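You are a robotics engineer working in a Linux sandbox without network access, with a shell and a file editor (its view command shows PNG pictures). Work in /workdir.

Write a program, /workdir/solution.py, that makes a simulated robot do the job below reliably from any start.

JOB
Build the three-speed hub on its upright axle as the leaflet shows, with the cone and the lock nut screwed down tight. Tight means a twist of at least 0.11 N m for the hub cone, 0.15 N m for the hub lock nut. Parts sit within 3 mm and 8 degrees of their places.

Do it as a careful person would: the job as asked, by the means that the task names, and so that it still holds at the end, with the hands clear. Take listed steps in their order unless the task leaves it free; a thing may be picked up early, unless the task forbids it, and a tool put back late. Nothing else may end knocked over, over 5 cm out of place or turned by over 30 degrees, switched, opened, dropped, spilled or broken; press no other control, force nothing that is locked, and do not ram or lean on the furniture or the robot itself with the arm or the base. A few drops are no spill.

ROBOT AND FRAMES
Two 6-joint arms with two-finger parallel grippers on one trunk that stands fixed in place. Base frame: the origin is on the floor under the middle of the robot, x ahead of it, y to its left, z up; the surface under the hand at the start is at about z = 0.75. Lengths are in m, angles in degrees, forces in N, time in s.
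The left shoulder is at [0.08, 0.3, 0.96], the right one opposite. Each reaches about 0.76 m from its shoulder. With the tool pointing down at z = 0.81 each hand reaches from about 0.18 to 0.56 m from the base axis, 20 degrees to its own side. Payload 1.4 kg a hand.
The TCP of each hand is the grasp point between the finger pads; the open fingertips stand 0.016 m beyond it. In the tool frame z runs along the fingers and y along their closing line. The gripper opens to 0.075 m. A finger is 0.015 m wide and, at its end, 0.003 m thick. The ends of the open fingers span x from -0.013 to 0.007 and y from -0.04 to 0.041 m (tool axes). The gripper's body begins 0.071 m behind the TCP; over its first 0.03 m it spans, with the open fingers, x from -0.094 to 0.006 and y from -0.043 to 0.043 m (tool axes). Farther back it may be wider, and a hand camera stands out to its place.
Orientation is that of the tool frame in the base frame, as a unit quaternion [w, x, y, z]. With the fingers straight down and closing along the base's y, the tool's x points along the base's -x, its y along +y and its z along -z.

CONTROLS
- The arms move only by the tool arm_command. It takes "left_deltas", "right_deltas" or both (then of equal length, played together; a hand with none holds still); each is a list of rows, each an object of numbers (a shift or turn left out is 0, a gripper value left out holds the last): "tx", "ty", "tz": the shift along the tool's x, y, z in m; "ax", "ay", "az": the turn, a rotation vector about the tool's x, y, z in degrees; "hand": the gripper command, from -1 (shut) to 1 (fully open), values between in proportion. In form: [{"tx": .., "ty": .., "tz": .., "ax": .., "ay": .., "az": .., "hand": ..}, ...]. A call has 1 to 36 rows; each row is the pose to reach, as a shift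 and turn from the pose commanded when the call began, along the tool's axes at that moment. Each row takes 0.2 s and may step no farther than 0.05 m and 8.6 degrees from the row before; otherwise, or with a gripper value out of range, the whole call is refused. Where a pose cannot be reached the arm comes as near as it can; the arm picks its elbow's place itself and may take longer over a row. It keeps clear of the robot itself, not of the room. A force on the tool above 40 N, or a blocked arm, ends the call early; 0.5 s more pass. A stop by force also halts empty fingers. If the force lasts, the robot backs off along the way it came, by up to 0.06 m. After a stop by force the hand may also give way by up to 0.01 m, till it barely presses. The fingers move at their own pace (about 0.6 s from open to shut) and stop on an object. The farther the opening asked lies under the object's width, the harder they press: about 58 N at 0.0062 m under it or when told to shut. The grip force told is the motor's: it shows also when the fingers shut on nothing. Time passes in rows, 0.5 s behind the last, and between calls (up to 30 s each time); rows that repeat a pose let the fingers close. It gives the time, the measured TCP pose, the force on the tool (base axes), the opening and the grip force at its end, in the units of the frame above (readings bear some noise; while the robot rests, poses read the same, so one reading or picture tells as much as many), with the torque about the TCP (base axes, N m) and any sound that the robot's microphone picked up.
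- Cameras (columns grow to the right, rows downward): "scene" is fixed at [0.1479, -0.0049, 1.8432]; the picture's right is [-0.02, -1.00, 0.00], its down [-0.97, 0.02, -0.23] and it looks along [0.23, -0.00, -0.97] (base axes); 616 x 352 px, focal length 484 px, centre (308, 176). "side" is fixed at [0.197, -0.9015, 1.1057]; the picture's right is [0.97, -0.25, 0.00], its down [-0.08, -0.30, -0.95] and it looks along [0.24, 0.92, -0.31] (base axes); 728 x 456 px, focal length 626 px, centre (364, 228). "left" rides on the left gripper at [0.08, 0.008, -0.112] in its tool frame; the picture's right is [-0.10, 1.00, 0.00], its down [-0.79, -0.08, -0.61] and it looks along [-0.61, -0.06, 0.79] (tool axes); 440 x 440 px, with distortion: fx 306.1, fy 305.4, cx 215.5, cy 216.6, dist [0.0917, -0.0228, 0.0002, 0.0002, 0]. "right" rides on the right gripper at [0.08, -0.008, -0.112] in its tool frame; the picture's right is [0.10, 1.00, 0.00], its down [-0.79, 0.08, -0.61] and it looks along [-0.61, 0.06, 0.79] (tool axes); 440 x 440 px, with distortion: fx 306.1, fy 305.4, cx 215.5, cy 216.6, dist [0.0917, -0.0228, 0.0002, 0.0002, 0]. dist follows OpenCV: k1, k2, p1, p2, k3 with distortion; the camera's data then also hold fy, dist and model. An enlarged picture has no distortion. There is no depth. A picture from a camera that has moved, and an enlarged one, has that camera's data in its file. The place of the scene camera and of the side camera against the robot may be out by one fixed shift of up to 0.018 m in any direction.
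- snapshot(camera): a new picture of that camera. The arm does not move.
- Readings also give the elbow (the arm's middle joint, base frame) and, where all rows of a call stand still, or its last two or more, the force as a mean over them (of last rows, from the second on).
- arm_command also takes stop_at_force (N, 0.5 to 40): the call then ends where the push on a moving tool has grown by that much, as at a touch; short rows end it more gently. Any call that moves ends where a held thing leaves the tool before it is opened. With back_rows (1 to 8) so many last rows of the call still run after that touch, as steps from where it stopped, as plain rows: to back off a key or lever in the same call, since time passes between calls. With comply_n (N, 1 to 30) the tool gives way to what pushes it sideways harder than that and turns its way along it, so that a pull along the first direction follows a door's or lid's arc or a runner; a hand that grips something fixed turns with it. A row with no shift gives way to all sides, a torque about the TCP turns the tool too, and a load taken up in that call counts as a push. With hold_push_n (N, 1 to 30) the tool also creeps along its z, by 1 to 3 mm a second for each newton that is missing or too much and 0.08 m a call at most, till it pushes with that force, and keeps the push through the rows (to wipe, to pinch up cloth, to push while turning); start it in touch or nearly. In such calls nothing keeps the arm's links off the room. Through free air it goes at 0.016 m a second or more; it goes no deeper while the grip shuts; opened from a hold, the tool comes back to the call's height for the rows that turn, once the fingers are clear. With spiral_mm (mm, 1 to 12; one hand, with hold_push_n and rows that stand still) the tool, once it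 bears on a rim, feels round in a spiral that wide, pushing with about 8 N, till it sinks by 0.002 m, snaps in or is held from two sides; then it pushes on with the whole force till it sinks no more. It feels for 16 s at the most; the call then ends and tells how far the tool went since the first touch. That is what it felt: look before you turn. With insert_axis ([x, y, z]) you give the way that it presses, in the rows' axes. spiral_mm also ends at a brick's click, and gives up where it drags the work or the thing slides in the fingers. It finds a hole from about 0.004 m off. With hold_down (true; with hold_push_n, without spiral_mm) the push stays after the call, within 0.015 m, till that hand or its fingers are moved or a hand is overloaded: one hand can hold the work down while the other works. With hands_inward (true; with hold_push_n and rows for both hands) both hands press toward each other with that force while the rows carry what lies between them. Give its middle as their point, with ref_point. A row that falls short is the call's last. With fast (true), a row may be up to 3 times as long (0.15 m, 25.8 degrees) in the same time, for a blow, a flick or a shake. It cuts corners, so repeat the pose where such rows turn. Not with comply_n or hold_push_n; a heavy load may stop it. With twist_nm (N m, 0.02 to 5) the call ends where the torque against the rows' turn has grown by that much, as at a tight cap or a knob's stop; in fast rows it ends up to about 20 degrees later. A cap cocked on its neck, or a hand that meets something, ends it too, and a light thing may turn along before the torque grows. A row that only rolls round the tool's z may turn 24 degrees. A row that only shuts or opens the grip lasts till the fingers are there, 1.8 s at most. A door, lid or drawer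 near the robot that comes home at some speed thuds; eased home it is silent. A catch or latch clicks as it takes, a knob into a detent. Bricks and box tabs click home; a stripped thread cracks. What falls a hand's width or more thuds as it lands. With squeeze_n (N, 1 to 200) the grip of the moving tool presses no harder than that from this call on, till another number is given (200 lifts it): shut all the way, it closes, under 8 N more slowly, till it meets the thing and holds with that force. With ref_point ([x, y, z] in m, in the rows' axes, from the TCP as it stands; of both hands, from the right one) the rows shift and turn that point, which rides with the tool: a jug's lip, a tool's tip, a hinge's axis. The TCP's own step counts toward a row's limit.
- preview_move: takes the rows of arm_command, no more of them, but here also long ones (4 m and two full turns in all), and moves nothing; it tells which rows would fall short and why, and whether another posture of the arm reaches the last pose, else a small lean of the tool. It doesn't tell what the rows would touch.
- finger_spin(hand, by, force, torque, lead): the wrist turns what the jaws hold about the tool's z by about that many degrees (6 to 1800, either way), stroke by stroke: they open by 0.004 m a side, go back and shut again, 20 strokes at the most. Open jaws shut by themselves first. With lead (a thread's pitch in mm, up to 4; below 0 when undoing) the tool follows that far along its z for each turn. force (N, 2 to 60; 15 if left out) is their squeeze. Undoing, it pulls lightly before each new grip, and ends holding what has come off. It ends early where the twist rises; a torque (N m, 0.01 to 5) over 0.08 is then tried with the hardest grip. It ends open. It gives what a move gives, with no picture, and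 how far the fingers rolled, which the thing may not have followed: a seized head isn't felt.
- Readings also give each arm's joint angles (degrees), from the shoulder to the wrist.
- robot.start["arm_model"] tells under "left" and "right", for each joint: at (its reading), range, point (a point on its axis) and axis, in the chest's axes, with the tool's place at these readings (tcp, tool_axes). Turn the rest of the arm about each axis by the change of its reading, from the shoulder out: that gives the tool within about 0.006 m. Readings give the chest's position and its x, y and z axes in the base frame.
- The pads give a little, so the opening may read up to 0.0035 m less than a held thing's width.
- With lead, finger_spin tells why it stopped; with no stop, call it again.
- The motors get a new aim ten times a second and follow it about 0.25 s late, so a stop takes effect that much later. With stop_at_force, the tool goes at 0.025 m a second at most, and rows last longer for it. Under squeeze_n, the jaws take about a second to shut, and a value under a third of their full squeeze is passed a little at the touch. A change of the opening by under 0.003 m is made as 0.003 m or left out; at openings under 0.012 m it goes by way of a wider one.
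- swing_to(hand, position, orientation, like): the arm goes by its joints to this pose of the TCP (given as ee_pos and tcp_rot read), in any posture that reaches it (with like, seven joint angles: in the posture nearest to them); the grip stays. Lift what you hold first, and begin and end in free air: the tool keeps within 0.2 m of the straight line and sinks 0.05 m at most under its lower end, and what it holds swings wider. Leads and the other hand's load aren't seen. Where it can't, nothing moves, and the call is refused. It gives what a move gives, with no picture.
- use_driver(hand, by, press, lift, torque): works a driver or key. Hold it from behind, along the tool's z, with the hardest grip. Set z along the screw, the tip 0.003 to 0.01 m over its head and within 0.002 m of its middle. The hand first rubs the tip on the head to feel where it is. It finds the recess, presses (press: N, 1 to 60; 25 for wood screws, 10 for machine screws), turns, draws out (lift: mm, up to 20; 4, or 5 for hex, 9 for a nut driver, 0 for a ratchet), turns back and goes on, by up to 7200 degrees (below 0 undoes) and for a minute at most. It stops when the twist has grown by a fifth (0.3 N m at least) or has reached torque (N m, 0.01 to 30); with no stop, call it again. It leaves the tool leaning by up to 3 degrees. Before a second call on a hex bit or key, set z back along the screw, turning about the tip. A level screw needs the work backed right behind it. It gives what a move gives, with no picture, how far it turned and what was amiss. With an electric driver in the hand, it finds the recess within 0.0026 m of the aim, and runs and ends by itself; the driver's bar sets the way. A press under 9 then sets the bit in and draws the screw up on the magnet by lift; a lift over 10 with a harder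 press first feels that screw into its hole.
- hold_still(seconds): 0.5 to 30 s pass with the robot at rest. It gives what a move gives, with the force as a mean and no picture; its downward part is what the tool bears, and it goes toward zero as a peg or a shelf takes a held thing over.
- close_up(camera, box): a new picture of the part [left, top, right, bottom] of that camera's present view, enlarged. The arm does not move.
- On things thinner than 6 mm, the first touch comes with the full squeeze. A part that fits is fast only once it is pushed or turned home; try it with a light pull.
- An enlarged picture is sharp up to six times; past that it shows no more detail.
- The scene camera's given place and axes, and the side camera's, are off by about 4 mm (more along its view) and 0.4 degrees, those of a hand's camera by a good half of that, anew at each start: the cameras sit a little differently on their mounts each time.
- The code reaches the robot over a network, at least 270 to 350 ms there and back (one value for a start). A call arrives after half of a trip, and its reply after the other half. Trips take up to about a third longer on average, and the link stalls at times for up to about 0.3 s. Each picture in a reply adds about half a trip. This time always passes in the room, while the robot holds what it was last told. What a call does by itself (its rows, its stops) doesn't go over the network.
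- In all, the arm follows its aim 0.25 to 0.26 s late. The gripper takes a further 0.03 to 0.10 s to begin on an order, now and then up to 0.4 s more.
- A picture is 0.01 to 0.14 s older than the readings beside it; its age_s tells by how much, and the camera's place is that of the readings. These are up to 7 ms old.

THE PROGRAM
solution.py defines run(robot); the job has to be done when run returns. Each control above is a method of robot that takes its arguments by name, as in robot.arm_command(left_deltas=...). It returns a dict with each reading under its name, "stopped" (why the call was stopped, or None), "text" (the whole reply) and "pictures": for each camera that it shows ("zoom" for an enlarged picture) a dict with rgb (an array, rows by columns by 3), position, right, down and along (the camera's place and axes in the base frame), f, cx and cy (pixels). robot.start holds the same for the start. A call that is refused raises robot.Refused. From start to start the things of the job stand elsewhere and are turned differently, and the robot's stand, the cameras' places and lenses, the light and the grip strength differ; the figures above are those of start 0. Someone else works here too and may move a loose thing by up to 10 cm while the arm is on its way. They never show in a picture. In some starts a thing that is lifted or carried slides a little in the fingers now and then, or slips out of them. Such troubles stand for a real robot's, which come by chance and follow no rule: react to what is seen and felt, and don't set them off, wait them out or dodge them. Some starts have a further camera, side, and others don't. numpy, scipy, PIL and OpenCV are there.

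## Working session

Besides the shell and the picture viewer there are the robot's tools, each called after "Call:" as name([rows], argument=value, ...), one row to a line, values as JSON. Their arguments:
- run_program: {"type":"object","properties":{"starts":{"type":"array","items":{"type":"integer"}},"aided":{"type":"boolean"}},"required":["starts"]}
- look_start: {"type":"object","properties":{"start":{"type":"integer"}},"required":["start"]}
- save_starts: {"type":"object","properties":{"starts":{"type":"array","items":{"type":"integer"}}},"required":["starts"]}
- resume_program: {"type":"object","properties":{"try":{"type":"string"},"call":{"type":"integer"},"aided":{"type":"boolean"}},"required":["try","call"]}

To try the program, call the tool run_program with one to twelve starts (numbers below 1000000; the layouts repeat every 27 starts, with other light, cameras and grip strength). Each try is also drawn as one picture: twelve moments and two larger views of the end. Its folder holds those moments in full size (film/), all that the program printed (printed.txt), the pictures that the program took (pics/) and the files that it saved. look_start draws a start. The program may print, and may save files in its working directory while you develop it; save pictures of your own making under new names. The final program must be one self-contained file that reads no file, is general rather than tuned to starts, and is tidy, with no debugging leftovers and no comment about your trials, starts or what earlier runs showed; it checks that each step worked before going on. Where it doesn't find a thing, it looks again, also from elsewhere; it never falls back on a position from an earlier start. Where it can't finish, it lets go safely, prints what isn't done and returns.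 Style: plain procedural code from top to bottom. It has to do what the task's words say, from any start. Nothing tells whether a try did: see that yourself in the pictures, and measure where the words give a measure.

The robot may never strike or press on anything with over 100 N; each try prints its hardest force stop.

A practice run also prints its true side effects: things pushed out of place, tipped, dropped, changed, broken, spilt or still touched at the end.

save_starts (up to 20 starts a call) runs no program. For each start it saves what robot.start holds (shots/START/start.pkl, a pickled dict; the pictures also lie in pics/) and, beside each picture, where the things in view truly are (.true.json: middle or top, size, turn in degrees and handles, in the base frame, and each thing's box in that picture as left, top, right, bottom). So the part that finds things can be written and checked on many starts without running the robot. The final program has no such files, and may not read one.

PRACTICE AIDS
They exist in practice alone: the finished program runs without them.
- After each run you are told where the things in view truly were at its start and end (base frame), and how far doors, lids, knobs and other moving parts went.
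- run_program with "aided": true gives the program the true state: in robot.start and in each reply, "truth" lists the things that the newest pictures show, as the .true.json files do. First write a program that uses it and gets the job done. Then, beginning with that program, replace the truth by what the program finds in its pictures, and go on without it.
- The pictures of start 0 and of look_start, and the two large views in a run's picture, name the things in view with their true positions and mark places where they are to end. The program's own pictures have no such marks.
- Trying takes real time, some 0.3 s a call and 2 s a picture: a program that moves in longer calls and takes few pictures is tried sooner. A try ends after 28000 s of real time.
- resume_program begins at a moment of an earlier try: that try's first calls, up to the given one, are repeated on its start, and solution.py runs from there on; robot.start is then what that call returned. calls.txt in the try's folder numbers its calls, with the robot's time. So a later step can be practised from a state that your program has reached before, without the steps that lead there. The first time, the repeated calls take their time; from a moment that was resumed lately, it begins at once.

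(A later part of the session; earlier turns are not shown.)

```bash
cd /workdir && cat src/d_arm.py src/e_room.py
```

```text
# ---------------------------------------------------------------- the arms

JOINTS = [0, 1, 3, 4, 5, 6]
WIDEST = 75.0
# An arm's flaws: six joint offsets, two sag factors, its base's shift and tilt, its hand's shift and turn.
USUAL_FLAWS = np.r_[np.zeros(6), 1, 1, np.zeros(5), 1.5, 0, 2.3, np.zeros(3)]
FLAW_SPREAD = np.r_[1, 1, 1, 1.5, 2.5, 2.5, 0.3, 0.3, 2.5, 2.5, 2.5, 0.8, 0.8, 1, 1, 1, 0.3, 0.3, 0.3]
SAG = np.array([(0, 1.6, 1.5, 0, 0, 0), (0, 0, 0, 4.4, 4.4, 0)]) / 1000  # degrees per mm of lever: arm, wrist


def tool_pose(place, yaw, pitch):
    """The fingers close level and point down, leaning by pitch toward the heading yaw."""
    return pose(place) @ spin(yaw) @ pose(turn=(0, 180 - pitch, 0))


def pitch_of(T):
    return np.degrees(np.arctan2(T[:3, 2] @ toward(yaw_of(T)), -T[2, 2]))


def make_arm(robot, side):
    model = robot.start["arm_model"][side]
    chest = np.eye(4)
    chest[:3, :3], chest[:3, 3] = np.transpose(robot.start["chest axes"]), np.multiply(robot.start["chest position"], 1000)
    home = pose(np.multiply(model["tcp"], 1000), Rotation.from_matrix(np.transpose(model["tool_axes"])).as_rotvec(degrees=True))
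    arm = SimpleNamespace(robot=robot, side=side, outward=1 if side == "left" else -1, home=chest @ home,
                          rest=np.array(model["at"])[JOINTS], limits=np.array(model["range"])[JOINTS],
                          points=apply(chest, np.array(model["point"])[JOINTS] * 1000),
                          axes=unit(np.array(model["axis"])[JOINTS]) @ chest[:3, :3].T,
                          flaws=USUAL_FLAWS, opening=WIDEST, width=WIDEST, held=None, grip=None, hold=None, adrift=True,
                          bias=np.eye(4), post=None, reply=robot.start)
    arm.stated_mount = inverse(arm.home) @ make_view(robot.start["pictures"][side]).stated
    arm.mount = arm.stated_mount.copy()
    arm.read = arm.command = arm.home
    arm.aim = true_pose(arm, arm.home)
    return arm


def forward(arm, joints):
    """The tool's pose at these joint angles, and its change for each joint (per radian)."""
    turns = Rotation.from_rotvec(arm.axes * (joints - arm.rest)[:, None], degrees=True).as_matrix()
    R, t, axes, points = np.eye(3), np.zeros(3), [], []
    for turn, axis, point in zip(turns, arm.axes, arm.points):
        axes.append(R @ axis)
        points.append(R @ point + t)
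        R = R @ turn
        t = points[-1] - R @ point
    T = np.eye(4)
    T[:3, :3], T[:3, 3] = R @ arm.home[:3, :3], R @ arm.home[:3, 3] + t
    return T, np.c_[np.cross(axes, T[:3, 3] - np.array(points)), axes].T


def room_left(arm, joints):
    """How many degrees the joints are from the nearest limit or from a straight elbow."""
    return min((joints - arm.limits[:, 0]).min(), (arm.limits[:, 1] - joints).min(), joints[2] - 22)


def solve_joints(arm, T, joints=None):
    """Joint angles for a tool pose, and their room to the limits (below 0: out of reach)."""
    joints = np.r_[bearing(arm, T[:3, 3]), arm.rest[1:]] if joints is None else joints.copy()
    scale = np.r_[np.full(3, 0.005), np.ones(3)]
    for _ in range(25):
        now, slopes = forward(arm, joints)
        error = np.r_[T[:3, 3] - now[:3, 3], cv2.Rodrigues(T[:3, :3] @ now[:3, :3].T)[0].ravel()] * scale
        if np.abs(error).max() < 2e-5:
            return joints, room_left(arm, joints)
        slopes = slopes * scale[:, None]
        step = np.degrees(slopes.T @ np.linalg.solve(slopes @ slopes.T + 1e-5 * np.eye(6), error))
        joints += step * min(1, 25 / np.abs(step).max())
    return joints, -90.0


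def bend(arm, joints, flaws):
    """How far the joints truly are from their readings: fixed offsets and the sag under the arm's weight."""
    T, slopes = forward(arm, joints)
    levers = slopes[2] + np.cross(slopes[3:].T, T[:3, :3] @ (-35, 0, -90))[:, 2]
    return flaws[:6] - flaws[6:8] @ SAG * levers


def end_flaws(arm, flaws):
    return pose(arm.points[0] + flaws[8:11], (*flaws[11:13], 0)) @ pose(-arm.points[0]), pose(flaws[13:16], flaws[16:])


def flawed_pose(arm, joints, flaws):
    base, hand = end_flaws(arm, flaws)
    return base @ forward(arm, joints + bend(arm, joints, flaws))[0] @ hand


def true_pose(arm, read):
    return flawed_pose(arm, solve_joints(arm, read)[0], arm.flaws)


def command_for(arm, T, near=None):
    """The pose to command so that the tool truly gets to T, with its joint angles and their room to the limits."""
    base, hand = end_flaws(arm, arm.flaws)
    joints, spare = solve_joints(arm, inverse(base) @ T @ inverse(hand), near)
    told = joints - bend(arm, joints - bend(arm, joints, arm.flaws), arm.flaws)
    return forward(arm, told)[0], joints, min(spare, room_left(arm, told))


def reaches(arm, T, margin=3.0):
    return command_for(arm, T)[2] >= margin


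def stretch(arm, T):
    """By how many degrees the elbow is straighter at a pose than is good: nearly stretched, the arm steers badly."""
    return max(0.0, 62 - command_for(arm, T)[1][2])


def bearing(arm, point):
    return heading(np.subtract(point[:2], arm.points[0, :2]))


def extent(arm, point):
    return np.linalg.norm(np.subtract(point[:2], arm.points[0, :2]))


def take_readings(arm, reply):
    w, x, y, z = reply[arm.side + "_tcp_rot"]
    arm.read = pose(np.multiply(reply[arm.side + "_ee_pos"], 1000), Rotation.from_quat([x, y, z, w]).as_rotvec(degrees=True))
    arm.width = reply[arm.side + "_width"] * 1000
    arm.reply = reply


def check_load(arm):
    if arm.held and "left the tool" in (arm.reply["stopped"] or ""):
        part, arm.held = arm.held, None
        part.pose = tool_now(arm) @ arm.grip
        raise Lost(part, "slipped out of the fingers")


def tool_now(arm):
    return true_pose(arm, arm.read)


def between(arm, A, B, step=30.0, turn=6.0):
    """Poses from A (left out) to B, on an arc round the arm's base."""
    base = pose(arm.points[0])
    angles = bearing(arm, A[:3, 3]), bearing(arm, B[:3, 3])
    first, last = (spin(-angle) @ inverse(base) @ T for angle, T in zip(angles, (A, B)))
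    change, swing = difference(last, first), angles[1] - angles[0]
    length = np.hypot(np.linalg.norm(change[:3]), np.radians(swing) * max(extent(arm, A[:3, 3]), extent(arm, B[:3, 3])))
    count = int(np.ceil(max(length / step, (np.linalg.norm(change[3:]) + abs(swing)) / turn, 1)))
    return [base @ spin(angles[0] + swing * share) @ nudged(first, change * share) for share in np.arange(1, count + 1) / count]


def row_to(arm, command):
    step = inverse(arm.command) @ command
    return dict(zip(("tx", "ty", "tz", "ax", "ay", "az"), np.r_[step[:3, 3] / 1000, turn_of(step)].tolist()))


def follow(arm, poses, opening=None, **options):
    """Runs the tool through true poses, a row each. Tells whether it got to the end unstopped."""
    joints, fingers = None, {} if opening is None else {"hand": float(np.clip(2 * opening / WIDEST - 1, -1, 1))}
    for first in range(0, len(poses), 36):
        rows = []
        for T in poses[first:first + 36]:
            command, joints, _ = command_for(arm, T, joints)
            rows.append({**row_to(arm, command), **fingers})
        try:
            reply = arm.robot.arm_command(**{arm.side + "_deltas": rows}, **options)
        except arm.robot.Refused as refusal:
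            raise Trouble(f"the {arm.side} arm refused a move: {refusal}") from refusal
        take_readings(arm, reply)
        arm.opening = arm.opening if opening is None else opening
        if reply["stopped"] or "out of reach" in reply["text"]:
            arm.command, arm.aim, arm.adrift = arm.read, tool_now(arm), True
            check_load(arm)
            return False
        arm.command, arm.aim = command, T
    return True


def meets_body(arm, T):
    """Asks the robot whether its own body would keep the arm from coming down to a pose, with a little to spare."""
    poses = between(arm, arm.aim, raised(T, 130), 120, 30) + [pose((-4, 0, -3)) @ T]
    try:
        text = arm.robot.preview_move(**{arm.side + "_deltas": [row_to(arm, command_for(arm, S)[0]) for S in poses]})["text"]
    except arm.robot.Refused:
        return False
    note("preview", arm.side, T[:3, 3], yaw_of(T), pitch_of(T), len(poses), text[:150])
    return f"row {len(poses)}: the arm would meet the robot's body" in text


def move(arm, goal, step=20.0, settle=2, **options):
    return follow(arm, between(arm, arm.aim, goal, step) + [goal] * settle, **options)


def set_fingers(arm, opening, **options):
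    follow(arm, [arm.aim] * 2, opening, **options)


def regain_command(arm):
    """Makes the commanded pose known exactly by naming it outright. For free air only."""
    for aim in (arm.aim, raised(tool_now(arm), 6)):
        command = command_for(arm, aim)[0]
        x, y, z, w = Rotation.from_matrix(command[:3, :3]).as_quat().tolist()
        try:
            take_readings(arm, arm.robot.swing_to(hand=arm.side, position=(command[:3, 3] / 1000).tolist(), orientation=[w, x, y, z],
                                                  like=list(arm.reply[arm.side + "_joint angles"])))
        except arm.robot.Refused:
            continue
        arm.adrift = bool(arm.reply["stopped"])
        arm.command, arm.aim = (arm.read, tool_now(arm)) if arm.adrift else (command, aim)
        return check_load(arm)


# ---------------------------------------------------------------- the hand cameras

def placed(arm, picture):
    """A view that knows the tool's and the camera's true poses."""
    view = make_view(picture)
    view.arm, view.read = arm, view.stated @ inverse(arm.stated_mount)
    view.tool = true_pose(arm, view.read)
    view.eye = view.tool @ arm.mount
    view.hand = (gripper_solids(arm.width, 0.8), inverse(arm.mount))
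    return view


def snapshot(arm):
    return placed(arm, arm.robot.snapshot(camera=arm.side)["pictures"][arm.side])


def close_up(arm, point, field, eye=None):
    """An enlarged picture, about field millimetres wide, round a point of the room."""
    lens = arm.robot.start["pictures"][arm.side]
    size = lens["rgb"].shape[0]
    x, y, depth = apply(inverse(tool_now(arm) @ arm.mount if eye is None else eye), point)
    half = np.clip(field / 2 * lens["f"] / max(depth, 50), size / 12, size / 2)
    middle = np.array([x, y]) / max(depth, 50)
    middle = middle * (1 + lens["dist"][0] * (middle @ middle)) * lens["f"] + (lens["cx"], lens["cy"])
    middle = np.clip(middle, half, size - half)
    return placed(arm, arm.robot.close_up(camera=arm.side, box=np.r_[middle - half, middle + half].tolist())["pictures"]["zoom"])


def viewpoint(arm, point, yaw, pitch, distance, rise=-0.3):
    """The tool pose from which the camera sees a point at that distance; rise is its place in the picture's height."""
    T = tool_pose((0, 0, 0), yaw, pitch)
    return pose(point - apply(T @ arm.mount, unit(np.array([0, rise, 1.0])) * distance)) @ T
# ---------------------------------------------------------------- keeping clear of things

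TABLE = 750.0
TRUNK = (convex(box((-400, 174), (-700, 700), (0, 862))), *(convex(prism(62, 860, 1020) + (70, y, 0)) for y in (300, -300)))
FINGER_STEPS = [(16, -7, 2.8), (-12, -24, 7.5), (-40, -42, 19), (-62, -94, 26), (-71, -94, 26)]  # z, front x, thickness
GRIPPERS = {}


def gripper_solids(width, grown=0.0):
    """The fingers, body, wrist and camera as convex solids in the tool's frame."""
    key = (round(width * 2) / 2, grown)
    if key not in GRIPPERS:
        solids = []
        for sign in (1, -1):
            levels = [box((front - grown, 6 + grown), sign * np.array([key[0] / 2 - grown, key[0] / 2 + thick + grown]), [z + grown])
                      for z, front, thick in FINGER_STEPS]
            solids += [np.r_[lower, upper] for lower, upper in zip(levels, levels[1:])]
        wide = max(45, key[0] / 2 + 26)
        solids += [box((-94, 8), (-wide, wide), (-80, -63)), box((-94, 8), (-46, 46), (-101, -68)), box((-100, -10), (-42, 42), (-275, -101))]
        if not grown:
            solids += [box((-10, 80), (-14, 14), (-137, -114)), apply(pose((80, 0, -112), (0, -37.5, 0)), box((-14, 14), (-25, 25), (-24, 3)))]
        GRIPPERS[key] = tuple(convex(corners) for corners in solids)
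    return GRIPPERS[key]


def obstacles(job, arm, without=None, other_at=None):
    """Points on all that the arm has to keep clear of."""
    points = [job.fixed_points]
    points += [apply(part.pose, part.kind.studs) for part in job.parts if part is not arm.held and part is not without]
    other = other_arm(job, arm)
    for solid in gripper_solids(other.width):
        halfway = (solid.corners[:, None] + solid.corners[None])[np.triu_indices(len(solid.corners))] / 2
        points.append(apply(other.aim if other_at is None else other_at, halfway))
    return np.concatenate(points)


def other_arm(job, arm):
    return job.arms[1] if arm is job.arms[0] else job.arms[0]


def clearance(job, T, solids, points, floor=True):
    """About how far solids that ride on the tool at pose T stay from the points, the walls and the table."""
    local = apply(inverse(T), points)
    local = local[np.linalg.norm(local - (-10, 0, -90), axis=1) < 240]
    corners = apply(T, np.concatenate([solid.corners for solid in solids]))
    gaps = [distance_to(solid, local).min() for solid in solids if len(local)] + [distance_to(wall, corners).min() for wall in job.walls + job.leaflet]
    return min(gaps + [corners[:, 2].min() - TABLE if floor else 50.0])


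def riding_solids(arm):
    """The gripper and its load, as they hang from the pose that the tool is aimed at."""
    if arm.held is None:
        return gripper_solids(max(arm.width, arm.opening))
    kind, hang = arm.held.kind, inverse(arm.aim) @ tool_now(arm)
    load = apply(arm.grip, prism(kind.radius, 0, kind.height) + (kind.middle, 0, 0))
    return tuple(convex(apply(hang, corners)) for corners in [load] + [solid.corners for solid in gripper_solids(arm.width)])


def lifted(arm, T, height, within):
    """T raised to a height and drawn in toward the arm's base as far as needed."""
    out = pose((0, 0, max(0, height - T[2, 3]))) @ T
    inward = pose(-10 * toward(bearing(arm, T[:3, 3])))
    while extent(arm, out[:3, 3]) > 150 and (extent(arm, out[:3, 3]) > within or not reaches(arm, out, 3)):
        out = inward @ out
    return out


def plan_route(job, arm, start, goal):
    """Corner poses of the lowest way to the goal that is in reach and clear, or None."""
    solids, points = riding_solids(arm), obstacles(job, arm)
    ends = [(T, clearance(job, T, solids, points)) for T in (start, goal)]
    lowest = min(start[2, 3], goal[2, 3])
    for margin, widening in ((14, (0.2, 0.2, 0.02)), (6, (0.12, 0.12, 0.004))):
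        for within in (1000, 330):
            for height in [lowest] + [z for z in (830, 870, 910, 950, 990, 1030) if z > lowest + 5]:
                corners = [start, lifted(arm, start, height, within), lifted(arm, goal, height, within), goal]
                joints = None
                for T in (T for A, B in zip(corners, corners[1:]) for T in between(arm, A, B, 10, 4)):
                    needed = min([margin] + [gap - 1.5 + np.linalg.norm((T - end)[:3, 3] * widening) for end, gap in ends])
                    _, joints, spare = command_for(arm, T, joints)
                    if spare < 0.5 or clearance(job, T, solids, points) < needed:
                        break
                else:
                    return corners
    return None


def travel(job, arm, goal, settle=2):
    """Takes the tool to a pose through free air, aiming higher by as much as its load pulls it down."""
    if arm.adrift or np.linalg.norm(difference(tool_now(arm), arm.aim)[:3]) > 6:
        note("adrift", arm.side, arm.adrift, difference(tool_now(arm), arm.aim))
        regain_command(arm)
    if arm.held:
        sags = np.arange(arm.aim[2, 3] - tool_now(arm)[2, 3], 0, -3)
        goal = next((raised(goal, sag) for sag in sags if reaches(arm, raised(goal, sag), 1.5)), goal)
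    corners = plan_route(job, arm, arm.aim, goal)
    if corners is None:
        raise Trouble(f"the {arm.side} arm has no clear way")
    rows = []
    for A, B in zip(corners, corners[1:]):
        if np.abs(difference(A, B)).max() > 0.5:
            rows += between(arm, A, B, 25 if arm.held else 35, 7.5) + [B]
    if not follow(arm, rows + [goal] * settle):
        raise Trouble(f"the {arm.side} arm was stopped on its way: {arm.reply['stopped']}")


def parking_pose(arm):
    return tool_pose(arm.points[0] * (1, 1, 0) + (270, 0, 980), 0, 15)


def park(job, arm):
    if np.abs(difference(arm.aim, parking_pose(arm))).max() > 3:
        travel(job, arm, parking_pose(arm), settle=1)
        regain_command(arm)
```

```bash
cd /workdir && cat src/h_plan.py; cat zdev.py; cat x8.py; cat sh.sh
```

```text
# ---------------------------------------------------------------- choosing how to hold a part

FINGER_GAP = 4.0
SWING_GAP = 7.5
OVER_BASE = 5.4  # the height at which the fingertips pass over the stand's base plate
CROSSING = 150.0  # how far a hand may reach into the other's half
PITCHES = (0, 10, 20, 25, 30, 35, 40, 45, 50)
# The least and the best lean of the hand, where it takes more than usual to keep it off the axle.
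LEANS = {LARGE_CAGE.name: (35, 45), DRIVER.name: (35, 45), BALL_RING.name: (50, 50), SPRING.name: (30, 43), CLUTCH.name: (30, 40),
         CARRIER.name: (25, 36), PLANET.name: (35, 40), GEAR_RING.name: (25, 32)}
TIP, SUN = (AXLE_TIP, 1.6), (SUN_TOP, 0.9)
# For each kind: the heights of its underside at which it has to be lined up, each with the millimetres allowed; its seat's height.
GATES = {LARGE_CAGE.name: (TIP, SUN), DRIVER.name: (TIP, SUN), BALL_RING.name: ((AXLE_TIP, 4), (54.4, 0.45)), SPRING.name: (TIP, SUN),
         CLUTCH.name: (TIP, SUN), CARRIER.name: (TIP, SUN), PLANET.name: ((99, 0.5),), GEAR_RING.name: ((AXLE_TIP, 4), (92, 0.7)),
         PLATE.name: (TIP, (99, 0.5)), PAWL.name: ((109, 0.5),), SHELL.name: ((AXLE_TIP, 4), (109, 1.5), (92, 0.7)),
         SMALL_CAGE.name: ((AXLE_TIP, 0.7),), CONE.name: ((AXLE_TIP, 0.6),), SPACER.name: ((AXLE_TIP, 0.7),), NUT.name: ((AXLE_TIP, 0.6),)}
SEATS = {LARGE_CAGE.name: 28.3, DRIVER.name: 29.6, BALL_RING.name: 38.4, SPRING.name: 54.7, CLUTCH.name: 63.4, CARRIER.name: 72,
         PLANET.name: 79.7, GEAR_RING.name: 49.4, PLATE.name: 91.8, PAWL.name: 99.7, SHELL.name: 42.5, SMALL_CAGE.name: 121.7,
         CONE.name: 130, SPACER.name: 140.2, NUT.name: 148.2}
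# Parts that fit closely round another part.
GUIDES = {BALL_RING.name: DRIVER, GEAR_RING.name: CARRIER, SHELL.name: GEAR_RING}
# The twists in N m at which screwing stops: well above tight, well below what harms the thread.
TWISTS = {CONE.name: 0.2, NUT.name: 0.26}
# Parts that go onto pins: the kind that carries the pins, and the seats in its frame.
PINNED = {PLANET.name: (CARRIER, PLANET_PINS), PAWL.name: (PLATE, [T @ spin(6) for T in PAWL_PINS]),
          PLATE.name: (CARRIER, [spin(angle) @ pose((0, 0, 20)) for angle in (0, 120, 240)])}


def fitted(job, kind):
    return [part for part in job.parts if part.kind is kind and part.fitted]


def lying(job, kind):
    return [part for part in job.parts if part.kind is kind and not part.fitted]


def free_pins(job, kind):
    """The part whose pins take this kind, and the free seats on it."""
    if kind.name not in PINNED:
        return None, []
    base, seats = PINNED[kind.name]
    return fitted(job, base)[0], [seat for seat in seats if not any(part.seat is seat for part in fitted(job, kind))]


def width_of(kind, grip):
    return 8.0 if kind is PAWL and grip % 180 == 0 else kind.width


def hold_of(kind, grip, pitch, lowest=0.0):
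    """The tool's pose in a part's frame: the pads' lowest corner at the foot of the band, the part amid the pads."""
    low, high = max(kind.band[0], lowest), kind.band[1]
    slope, height = np.tan(np.radians(pitch)), min(5, (high - low) / 2 + 1)
    front = 13 * np.cos(np.radians(pitch)) + (height - 13 * np.sin(np.radians(pitch))) * np.tan(np.radians(30 - pitch))
    front = min(front, height / max(slope, 0.01))
    T = tool_pose((0, 0, 0), grip, pitch)
    foot = (kind.middle, 0, low + max(0, -13 * np.sin(np.radians(pitch))))
    return pose(foot - toward(grip) * (front - height * slope) / 2 - apply(T, (6, 0, 15))) @ T


def line_of_sight(arm):
    eye = arm.stated_mount[:3, 3]
    return convex(np.r_[box(*[(-3, 3)] * 3) + eye, box(*[(-5, 5)] * 3) + 0.3 * eye + (0, 0, 6)])


def best_grips(job, arm, part, at, pitch, grips, most=1, gap=FINGER_GAP, lowest=0.0):
    """The grips by which the arm can take a part that lies at a pose, the most natural first, with their costs.

    The fingers come down with that gap to the part, no lower than lowest, and need about as much room on their outside.
    """
    if arm.outward * at[1, 3] < -CROSSING:
        return []
    points = obstacles(job, arm, part, parking_pose(other_arm(job, arm)))
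    points = points[(np.linalg.norm(points[:, :2] - at[:2, 3], axis=1) < 230) & (points[:, 2] > TABLE + lowest - 0.3)]
    turns = {grip: abs(wrap(heading(at[:, 0]) + grip - bearing(arm, at[:3, 3]))) for grip in grips}
    found, sight = [], line_of_sight(arm)
    for grip in sorted((grip for grip in grips if turns[grip] < 115), key=turns.get):
        if len(found) >= most and turns[grip] / 40 > sorted(found)[most - 1][0]:
            break
        T = at @ hold_of(part.kind, grip, pitch, lowest)
        solids, room = gripper_solids(width_of(part.kind, grip) + 2 * gap) + (sight,), 50
        for height in (0, 15, 40, 80):
            room = min(room, clearance(job, raised(T, height), solids, points, floor=False)) if room > gap - 1.5 else room
        near_trunk = min(distance_to(TRUNK[0], apply(T, solid.corners)).min() for solid in solids) < 25
        if room > gap - 1.5 and reaches(arm, T) and reaches(arm, raised(T, 45)) and not (near_trunk and meets_body(arm, T)):
            found.append((turns[grip] / 40 + max(0, 10 - room) / 3 + stretch(arm, T) / 9, grip))
    return sorted(found)[:most]


def over_seat(job, kind, yaw, grip, height):
    """A part's pose at a height over its seat, when the hand holds it by grip and heads along yaw. Pins are on the near side."""
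    T = spin(yaw - grip)
    if kind is PAWL:
        T = T @ inverse(PINNED[kind.name][1][0])
        T = pose(-T[:3, 3]) @ spin(yaw - grip)
    if kind is PLANET:
        T = pose(-np.hypot(*PLANET_PINS[0][:2, 3]) * toward(yaw)) @ T
    return pose((*job.stand[:2, 3], TABLE + height - T[2, 3])) @ T


def base_turn(job, kind, yaw, grip):
    """The least turn of the pins' bearer that brings a free seat under a part brought along yaw, and that seat."""
    base, seats = free_pins(job, kind)
    T = inverse(job.stand) @ over_seat(job, kind, yaw, grip, 0)
    places = [inverse(job.stand) @ base.pose @ seat for seat in seats]
    turns = [wrap(heading(T[:, 3]) - heading(place[:, 3]) if kind is PLANET else heading(T[:, 0]) - heading(place[:, 0])) for place in places]
    best = int(np.argmin(np.abs(turns)))
    return turns[best], seats[best]


def turning_cost(job, kind, yaw, grip):
    """The cost of turning the pins' bearer for a part. For the plate it can't be turned: the gear ring covers it by then."""
    turn = abs(base_turn(job, kind, yaw, grip)[0]) if kind.name in PINNED else 0
    return 0 if turn <= 6 else np.inf if kind is PLATE else 1.5 + turn / 120


def over_hub(job, T, within=45):
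    return np.linalg.norm(T[:2, 3] - job.stand[:2, 3]) < within


def off_hub(job, points):
    return points[np.linalg.norm(points[:, :2] - job.stand[:2, 3], axis=1) > 40]


def best_berths(job, arm, kind, pitch):
    """The headings along which the arm can bring a part to its seat, the best watched first, with their costs."""
    watcher, gates = other_arm(job, arm), GATES[kind.name]
    points, solids = off_hub(job, obstacles(job, arm, None, watcher.post)), gripper_solids(kind.width + 2 * FINGER_GAP)
    natural, found = bearing(arm, job.stand[:3, 3]), []
    for yaw in natural + np.arange(-50, 51, 10):
        poses = [over_seat(job, kind, yaw, 90, z) @ hold_of(kind, 90, pitch) for z in (gates[0][0] + 14, max(gates[-1][0] - 5, SEATS[kind.name]))]
        if all(reaches(arm, T) for T in poses) and min(clearance(job, T, solids, points) for T in poses) > 3:
            found.append((abs(abs(yaw - yaw_of(watcher.post)) - 55) / 20 + abs(yaw - natural) / 40 + stretch(arm, poses[0]) / 7, yaw))
    return sorted(found)


def choose_way(job, part, at, berths, gap=FINGER_GAP):
    """The cheapest way to take a part from a pose straight to its seat, or None."""
    kind, ways = part.kind, []
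    lowest, liked = LEANS.get(kind.name, (20, 30))
    for arm in job.arms:
        for pitch in sorted((pitch for pitch in PITCHES if pitch >= lowest), key=lambda pitch: abs(pitch - liked)):
            if (arm.side, pitch) not in berths:
                berths[arm.side, pitch] = best_berths(job, arm, kind, pitch)
            least = abs(pitch - liked) / 8 + extent(arm, at[:3, 3]) / 400 + 0.7 * job.tried.count((arm.side, pitch))
            if not berths[arm.side, pitch] or any(way.cost < least + berths[arm.side, pitch][0][0] for way in ways):
                continue
            grips = [90] if kind is PAWL else kind.grips
            ends = {grip: min((cost + turning_cost(job, kind, yaw, grip), yaw) for cost, yaw in berths[arm.side, pitch]) for grip in grips}
            grips = [grip for grip in grips if ends[grip][0] < np.inf]
            for cost, grip in best_grips(job, arm, part, at, pitch, grips, 6 if kind is PLATE else 1, gap):
                ways.append(SimpleNamespace(cost=least + cost + ends[grip][0], arm=arm, pitch=pitch, grip=grip, gap=gap, lowest=0.0,
                                            yaw=ends[grip][1]))
    return min(ways, key=lambda way: way.cost, default=None)


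def awkward(kind):
    """The cost above which a part is rather moved to a better place first."""
    return 8 if kind.name in PINNED else 6


def free_spots(job, part):
    """Places on the table to put a part down between two grips, the roomiest and nearest to the robot's middle first."""
    points = obstacles(job, job.arms[0], part, pose((0, 0, 3000)))[:, :2]
    spots = [np.array([x, y]) for x in range(300, 481, 20) for y in job.stand[1, 3] + np.arange(-240, 241, 20)]
    rooms = [np.linalg.norm(points - spot, axis=1).min() - part.kind.radius for spot in spots]
    chosen = []
    for _, k in sorted((np.hypot(spot[0] - 380, spot[1]) / 5 - min(room, 70), k) for k, (spot, room) in enumerate(zip(spots, rooms)) if room > 25):
        if tuple(spots[k]) not in job.tried and all(np.linalg.norm(spots[k] - other) > 55 for other in chosen):
            chosen.append(spots[k])
    return chosen[:10]


def picks(job, part, gap, lowest=0.0):
    """The ways in which a hand can take a part from the table, wherever it is to go."""
    for pitch in PITCHES + (-10, -20):
        for arm in job.arms:
            least = (abs(pitch) / 10 if lowest else abs(pitch - 20) / 15) + extent(arm, part.pose[:3, 3]) / 400 + job.tried.count((arm.side, pitch))
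            for cost, grip in best_grips(job, arm, part, part.pose, pitch, part.kind.grips, 2 if part.kind is PAWL else 1, gap, lowest):
                yield SimpleNamespace(cost=least + cost, arm=arm, pitch=pitch, grip=grip, gap=gap, lowest=lowest)


def choose_relay(job, part, berths, gap, limit):
    """A way to put a part down where it can be taken anew for its seat at a cost under the limit, or None."""
    kind, best = part.kind, None
    options = sorted(picks(job, part, gap), key=lambda pick: pick.cost)[:8]
    for spot in free_spots(job, part):
        rated = set()
        for pick in options:
            for turn in (0, 30, -30, 60, -60, 90, -90):
                yaw = round((bearing(pick.arm, spot) + turn - pick.grip) / 15) * 15
                at, key = pose((*spot, TABLE), (0, 0, yaw)) @ pose((-kind.middle, 0, 0)), yaw % 360 if kind is PAWL else 0
                if key not in rated and best_grips(job, pick.arm, part, at, pick.pitch, [pick.grip]):
                    rated.add(key)
                    way = choose_way(job, part, at, berths, FINGER_GAP + 1.5)
                    if way and way.cost < limit:
                        best, limit = SimpleNamespace(**vars(pick), at=at, spot=tuple(spot)), way.cost
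                        if limit < awkward(kind) - 2:
                            return best
    return best


def hemmed_in(job, part):
    """Tells whether a part lies so near the stand that the hub, as it will be when the part is due, keeps the fingers from it."""
    due = ORDER.index(part.kind)
    hub = [SimpleNamespace(kind=kind, pose=raised(job.stand, SEATS[kind.name])) for kind in ORDER[:due]]
    then = SimpleNamespace(**{**vars(job), "parts": hub + [other for other in job.parts if ORDER.index(other.kind) >= due]})
    return over_hub(job, part.pose, 130) and not any(picks(then, part, 2.5))


def choose_rescue(job):
    """A part that has to be moved away from the stand while it still can, and the way to take it; or None."""
    styles = ((0, FINGER_GAP, 0), (1, 2.5, 0), (2, FINGER_GAP, OVER_BASE), (2.5, 2.5, OVER_BASE), (3, 1.5, 0), (5, 1.5, OVER_BASE))
    for part in job.parts:
        if not part.fitted and hemmed_in(job, part):
            if options := [(pick.cost + cost, pick) for cost, gap, lowest in styles for pick in picks(job, part, gap, lowest)]:
                return part, min(options, key=lambda option: option[0])[1]
    return None


def swing_range(job, arm, part, pitch):
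    """The widest run of headings along which the arm can hold a part that sits on the axle, with the other arm parked."""
    points, solids = obstacles(job, arm, part, parking_pose(other_arm(job, arm))), gripper_solids(part.kind.width + 2 * SWING_GAP)
    points = np.r_[off_hub(job, points), apply(job.stand, studs(AXLE[-1:]))]
    natural, ends = bearing(arm, part.pose[:3, 3]), []
    for sense in (-1, 1):
        angle = 0
        while abs(angle) <= 75:
            T = pose(part.pose[:3, 3]) @ hold_of(part.kind, natural + angle, pitch)
            if not reaches(arm, T, 5) or stretch(arm, T) > 17 or clearance(job, T, solids, points) < 4:
                break
            angle += 5 * sense
        ends.append(natural + angle - 5 * sense)
    return ends


def choose_swing(job, part, least=30):
    """The arm, the pitch and the headings for turning a part on the axle."""
    options = [(arm, pitch, *swing_range(job, arm, part, pitch)) for arm in job.arms for pitch in (25, 30, 35, 40, 45)]
    arm, pitch, low, high = max(options, key=lambda option: min(option[3] - option[2], 130) - option[1] / 2)
    if high - low < least:
        raise Trouble(f"no arm can turn the {part.kind.name}")
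    return SimpleNamespace(arm=arm, pitch=pitch, low=low, high=high)

# ======== development harness
import pickle, time, os, traceback
np.set_printoptions(precision=2, suppress=True, linewidth=200)
class Tap:
    def __init__(s, robot):
        s.r = robot; s.start = robot.start; s.Refused = robot.Refused; s.n = 0; s.t = robot.start.get('t', 0); s.wall = 0; s.log = []
    def __getattr__(s, name):
        f = getattr(s.r, name)
        def call(**k):
            t = time.time(); s.n += 1
            r = f(**k); s.wall += time.time() - t; s.t = r.get('t', s.t)
            if 'truth' in r and r['truth']: s.truth = r['truth']
            extra = [l for l in r['text'].split('\n') if any(w in l for w in ('sound', 'reach', 'heard', 'click', 'thud', 'crack', 'left the'))]
            if (r['stopped'] or extra) and name != 'preview_move': print('   [call %d %s] stopped=%s %s' % (s.n, name, r['stopped'], extra))
            return r
        return call
def new_job(robot):
    job = SimpleNamespace(arms=[make_arm(robot, s) for s in ('right', 'left')], parts=[], fixed_points=np.zeros((0, 3)), walls=TRUNK+(convex(box((-400,2000),(400,2000),(0,2000))),), leaflet=(), table=np.zeros((2,2)), foot=None, tried=[], stand=None, sightings=[])
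    return job
def slim(view): return dict(rgb=view.rgb, f=view.f, centre=view.centre, stated=view.stated, eye=view.eye, tool=view.tool, side=view.arm.side, width=view.arm.width, mount=view.arm.mount)
NAMES={'large hub ball cage':LARGE_CAGE,'sprocket driver':DRIVER,'brass ball ring':BALL_RING,'red clutch spring':SPRING,'sliding clutch':CLUTCH,'planet carrier':CARRIER,'planet gear':PLANET,'toothed gear ring':GEAR_RING,'pawl plate':PLATE,'blue pawl':PAWL,'hub shell':SHELL,'small hub ball cage':SMALL_CAGE,'hub cone':CONE,'green axle spacer':SPACER,'hub lock nut':NUT}
def fat(d):
    S=d['stated']; v=make_view(dict(rgb=d['rgb'],f=d['f'],cx=d['centre'][0]+.5,cy=d['centre'][1]+.5,right=S[:3,0],down=S[:3,1],along=S[:3,2],position=S[:3,3]/1000))
    v.eye=d['eye']; v.tool=d['tool']; v.hand=(gripper_solids(d['width'],0.8),inverse(d['mount'])); v.side=d['side']; v.arm=SimpleNamespace(width=d['width'],mount=d['mount'],side=d['side']); return v
NOTE=dict(n=0,robot=None)
def overlay(view,items,s=1,cols=((255,0,255),(0,255,255),(255,255,0),(0,255,0))):
    im=(255*(view.rgb/255.)**0.8).astype(np.uint8)
    for k,(shape,T,scr) in enumerate(items):
        p,d=visible_edges(view,shape,T,scr)
        for u in to_pixels(view,apply(T,p)).round().astype(int): im[u[1],u[0]]=cols[k%4]
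    return im
PEND=[]
def note(tag,*a):
    if tag=='checkpoint': return checkpoint(a[0],str(a[1]))
    if tag=='+': PEND.append(a[0]); return
    if tag=='first': NOTE['first']=a; return
    if tag=='steer': a=(*PEND,*a)
    if tag=='lower': a=(*a,*PEND)
    PEND.clear()
    r=NOTE['robot']; n=r.n if r else 0
    if tag in('look','hand','anchor'):
        arm,view,kind,seen,found,d=a
        cv2.imwrite(f'n{n:04d}_{tag}.jpg',overlay(view,[(kind.shape,inverse(view.eye)@seen,[view.hand])])[...,::-1]); a=(arm.side,kind.name,round(found,2),d)
    if tag=='hub':
        cv2.imwrite(f'n{n:04d}_{tag}.jpg',overlay(a[0][0][0],[q[1:] for q in a[0]])[...,::-1]); a=a[1:]
    if tag=='measure':
        E,x,f=a; h=len(E)//2
        cv2.imwrite(f'n{n:04d}_{tag}.jpg',np.hstack([overlay(e[0][0],[q[1:] for q in e]) for e in (E[:h],E[h:])])[...,::-1]); a=(x.round(1),f)+(('REFIT from',*NOTE['first']) if np.abs(NOTE['first'][0]-x[6:9]).max()>.01 else ())
    if tag=='identify':
        view,parts=a
        cv2.imwrite(f'n{n:04d}_{tag}{len(os.listdir("."))}.jpg',overlay(view,[(p.kind.shape,inverse(view.eye)@p.pose,[]) for p in parts[:1]])[...,::-1]); a=['%s %.2f |'%(p.kind.name,p.score) for p in parts[:2]]
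    if tag=='scan':
        job,view,wood,looked,unknown=a
        m=np.dstack([wood*150+unknown*100,wood*120+taken_cells(job)*100,(looked&~wood)*200]).astype(np.uint8)[::-1,::-1]
        m=cv2.resize(m,None,fx=3,fy=3,interpolation=cv2.INTER_NEAREST)[:438]; im=view.rgb.copy(); im[known_pixels(job,view,5)]//=2
        cv2.imwrite(f'n{n:04d}_{tag}.jpg',np.hstack([im[:438],m])[...,::-1]); pickle.dump((slim(view),view.arm.grey),open(f'n{n:04d}_scan.pkl','wb'))
        a=(view.arm.side,view.tool[:3,3].round(),round(pitch_of(view.tool)),job.table.ravel(),[l.corners[:4].mean(0).round() for l in job.leaflet],int(unknown.sum()))
    import re
    t=' '.join(str(round(v,2) if isinstance(v,float) else v) for v in a); t=re.sub(r' +',' ',t).replace('[ ','[').replace(' ]',']')
    print(n,round(r.t) if r else 0,tag,t,file=LOG(),flush=True)
def checkpoint(job,name):
    r=job.arms[0].robot; kinds=[p.kind for p in job.parts]
    for a in job.arms: a.robot=None; a.reply={k:v for k,v in a.reply.items() if k!='pictures'}
    for p in job.parts: p.kind=p.kind.name
    pickle.dump((job,r.n,{k:v for k,v in r.start.items()}),open(f'cp_{name}.pkl','wb'))
    for a in job.arms: a.robot=r
    for p,k in zip(job.parts,kinds): p.kind=k
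    print('CHECKPOINT',name,'call',r.n,'t',r.t,flush=True)
def restore(robot,path):
    job,robot.n,robot.start=pickle.load(open(path,'rb'))
    for a in job.arms: a.robot=robot; a.hold=getattr(a,'hold',None)
    job.fixed_points=apply(job.stand,STAND_POINTS)
    for p in job.parts:
        p.kind=[k for k in ORDER if k.name==p.kind][0]
        if p.seat is not None: p.seat=min(PINNED[p.kind.name][1],key=lambda S:np.abs(S-p.seat).sum())
    return job

_LOG=[]
def LOG():
    if not _LOG: _LOG.append(open('log.txt','w'))
    return _LOG[0]
_print=print
def print(*a,**k):
    if 'file' in k: return _print(*a,**k)
    k.pop('flush',None); _print(*a,**k,file=LOG(),flush=True)
RESUME=None; LAST=18
final_run=run
def run(robot):
    cv2.setNumThreads(1)
    robot=Tap(robot); NOTE['robot']=robot; t0=time.time()
    try:
        if RESUME:
            job=restore(robot,'/workdir/runs/%s/cp_%d.pkl'%RESUME)
            for n,k in list(enumerate(ORDER))[RESUME[1]:LAST]:
                if not build(job,k): print('FAILED',n,k.name); break
                checkpoint(job,str(n+1))
            clear_hands(job)
        else:
            del ORDER[LAST:]; final_run(robot)
    except Exception: print(traceback.format_exc()[-1200:])
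    print('calls',robot.n,'wall',round(time.time()-t0),'in calls',round(robot.wall),'cpu',round(time.process_time()))
show () 
{ 
    awk -v a=$2 -v b=$3 '/^[0-9]+ /{n=$1} n>=a&&n<=b' runs/$1/log.txt | grep -v " steer " | cut -c1-${4:-170}
}
```

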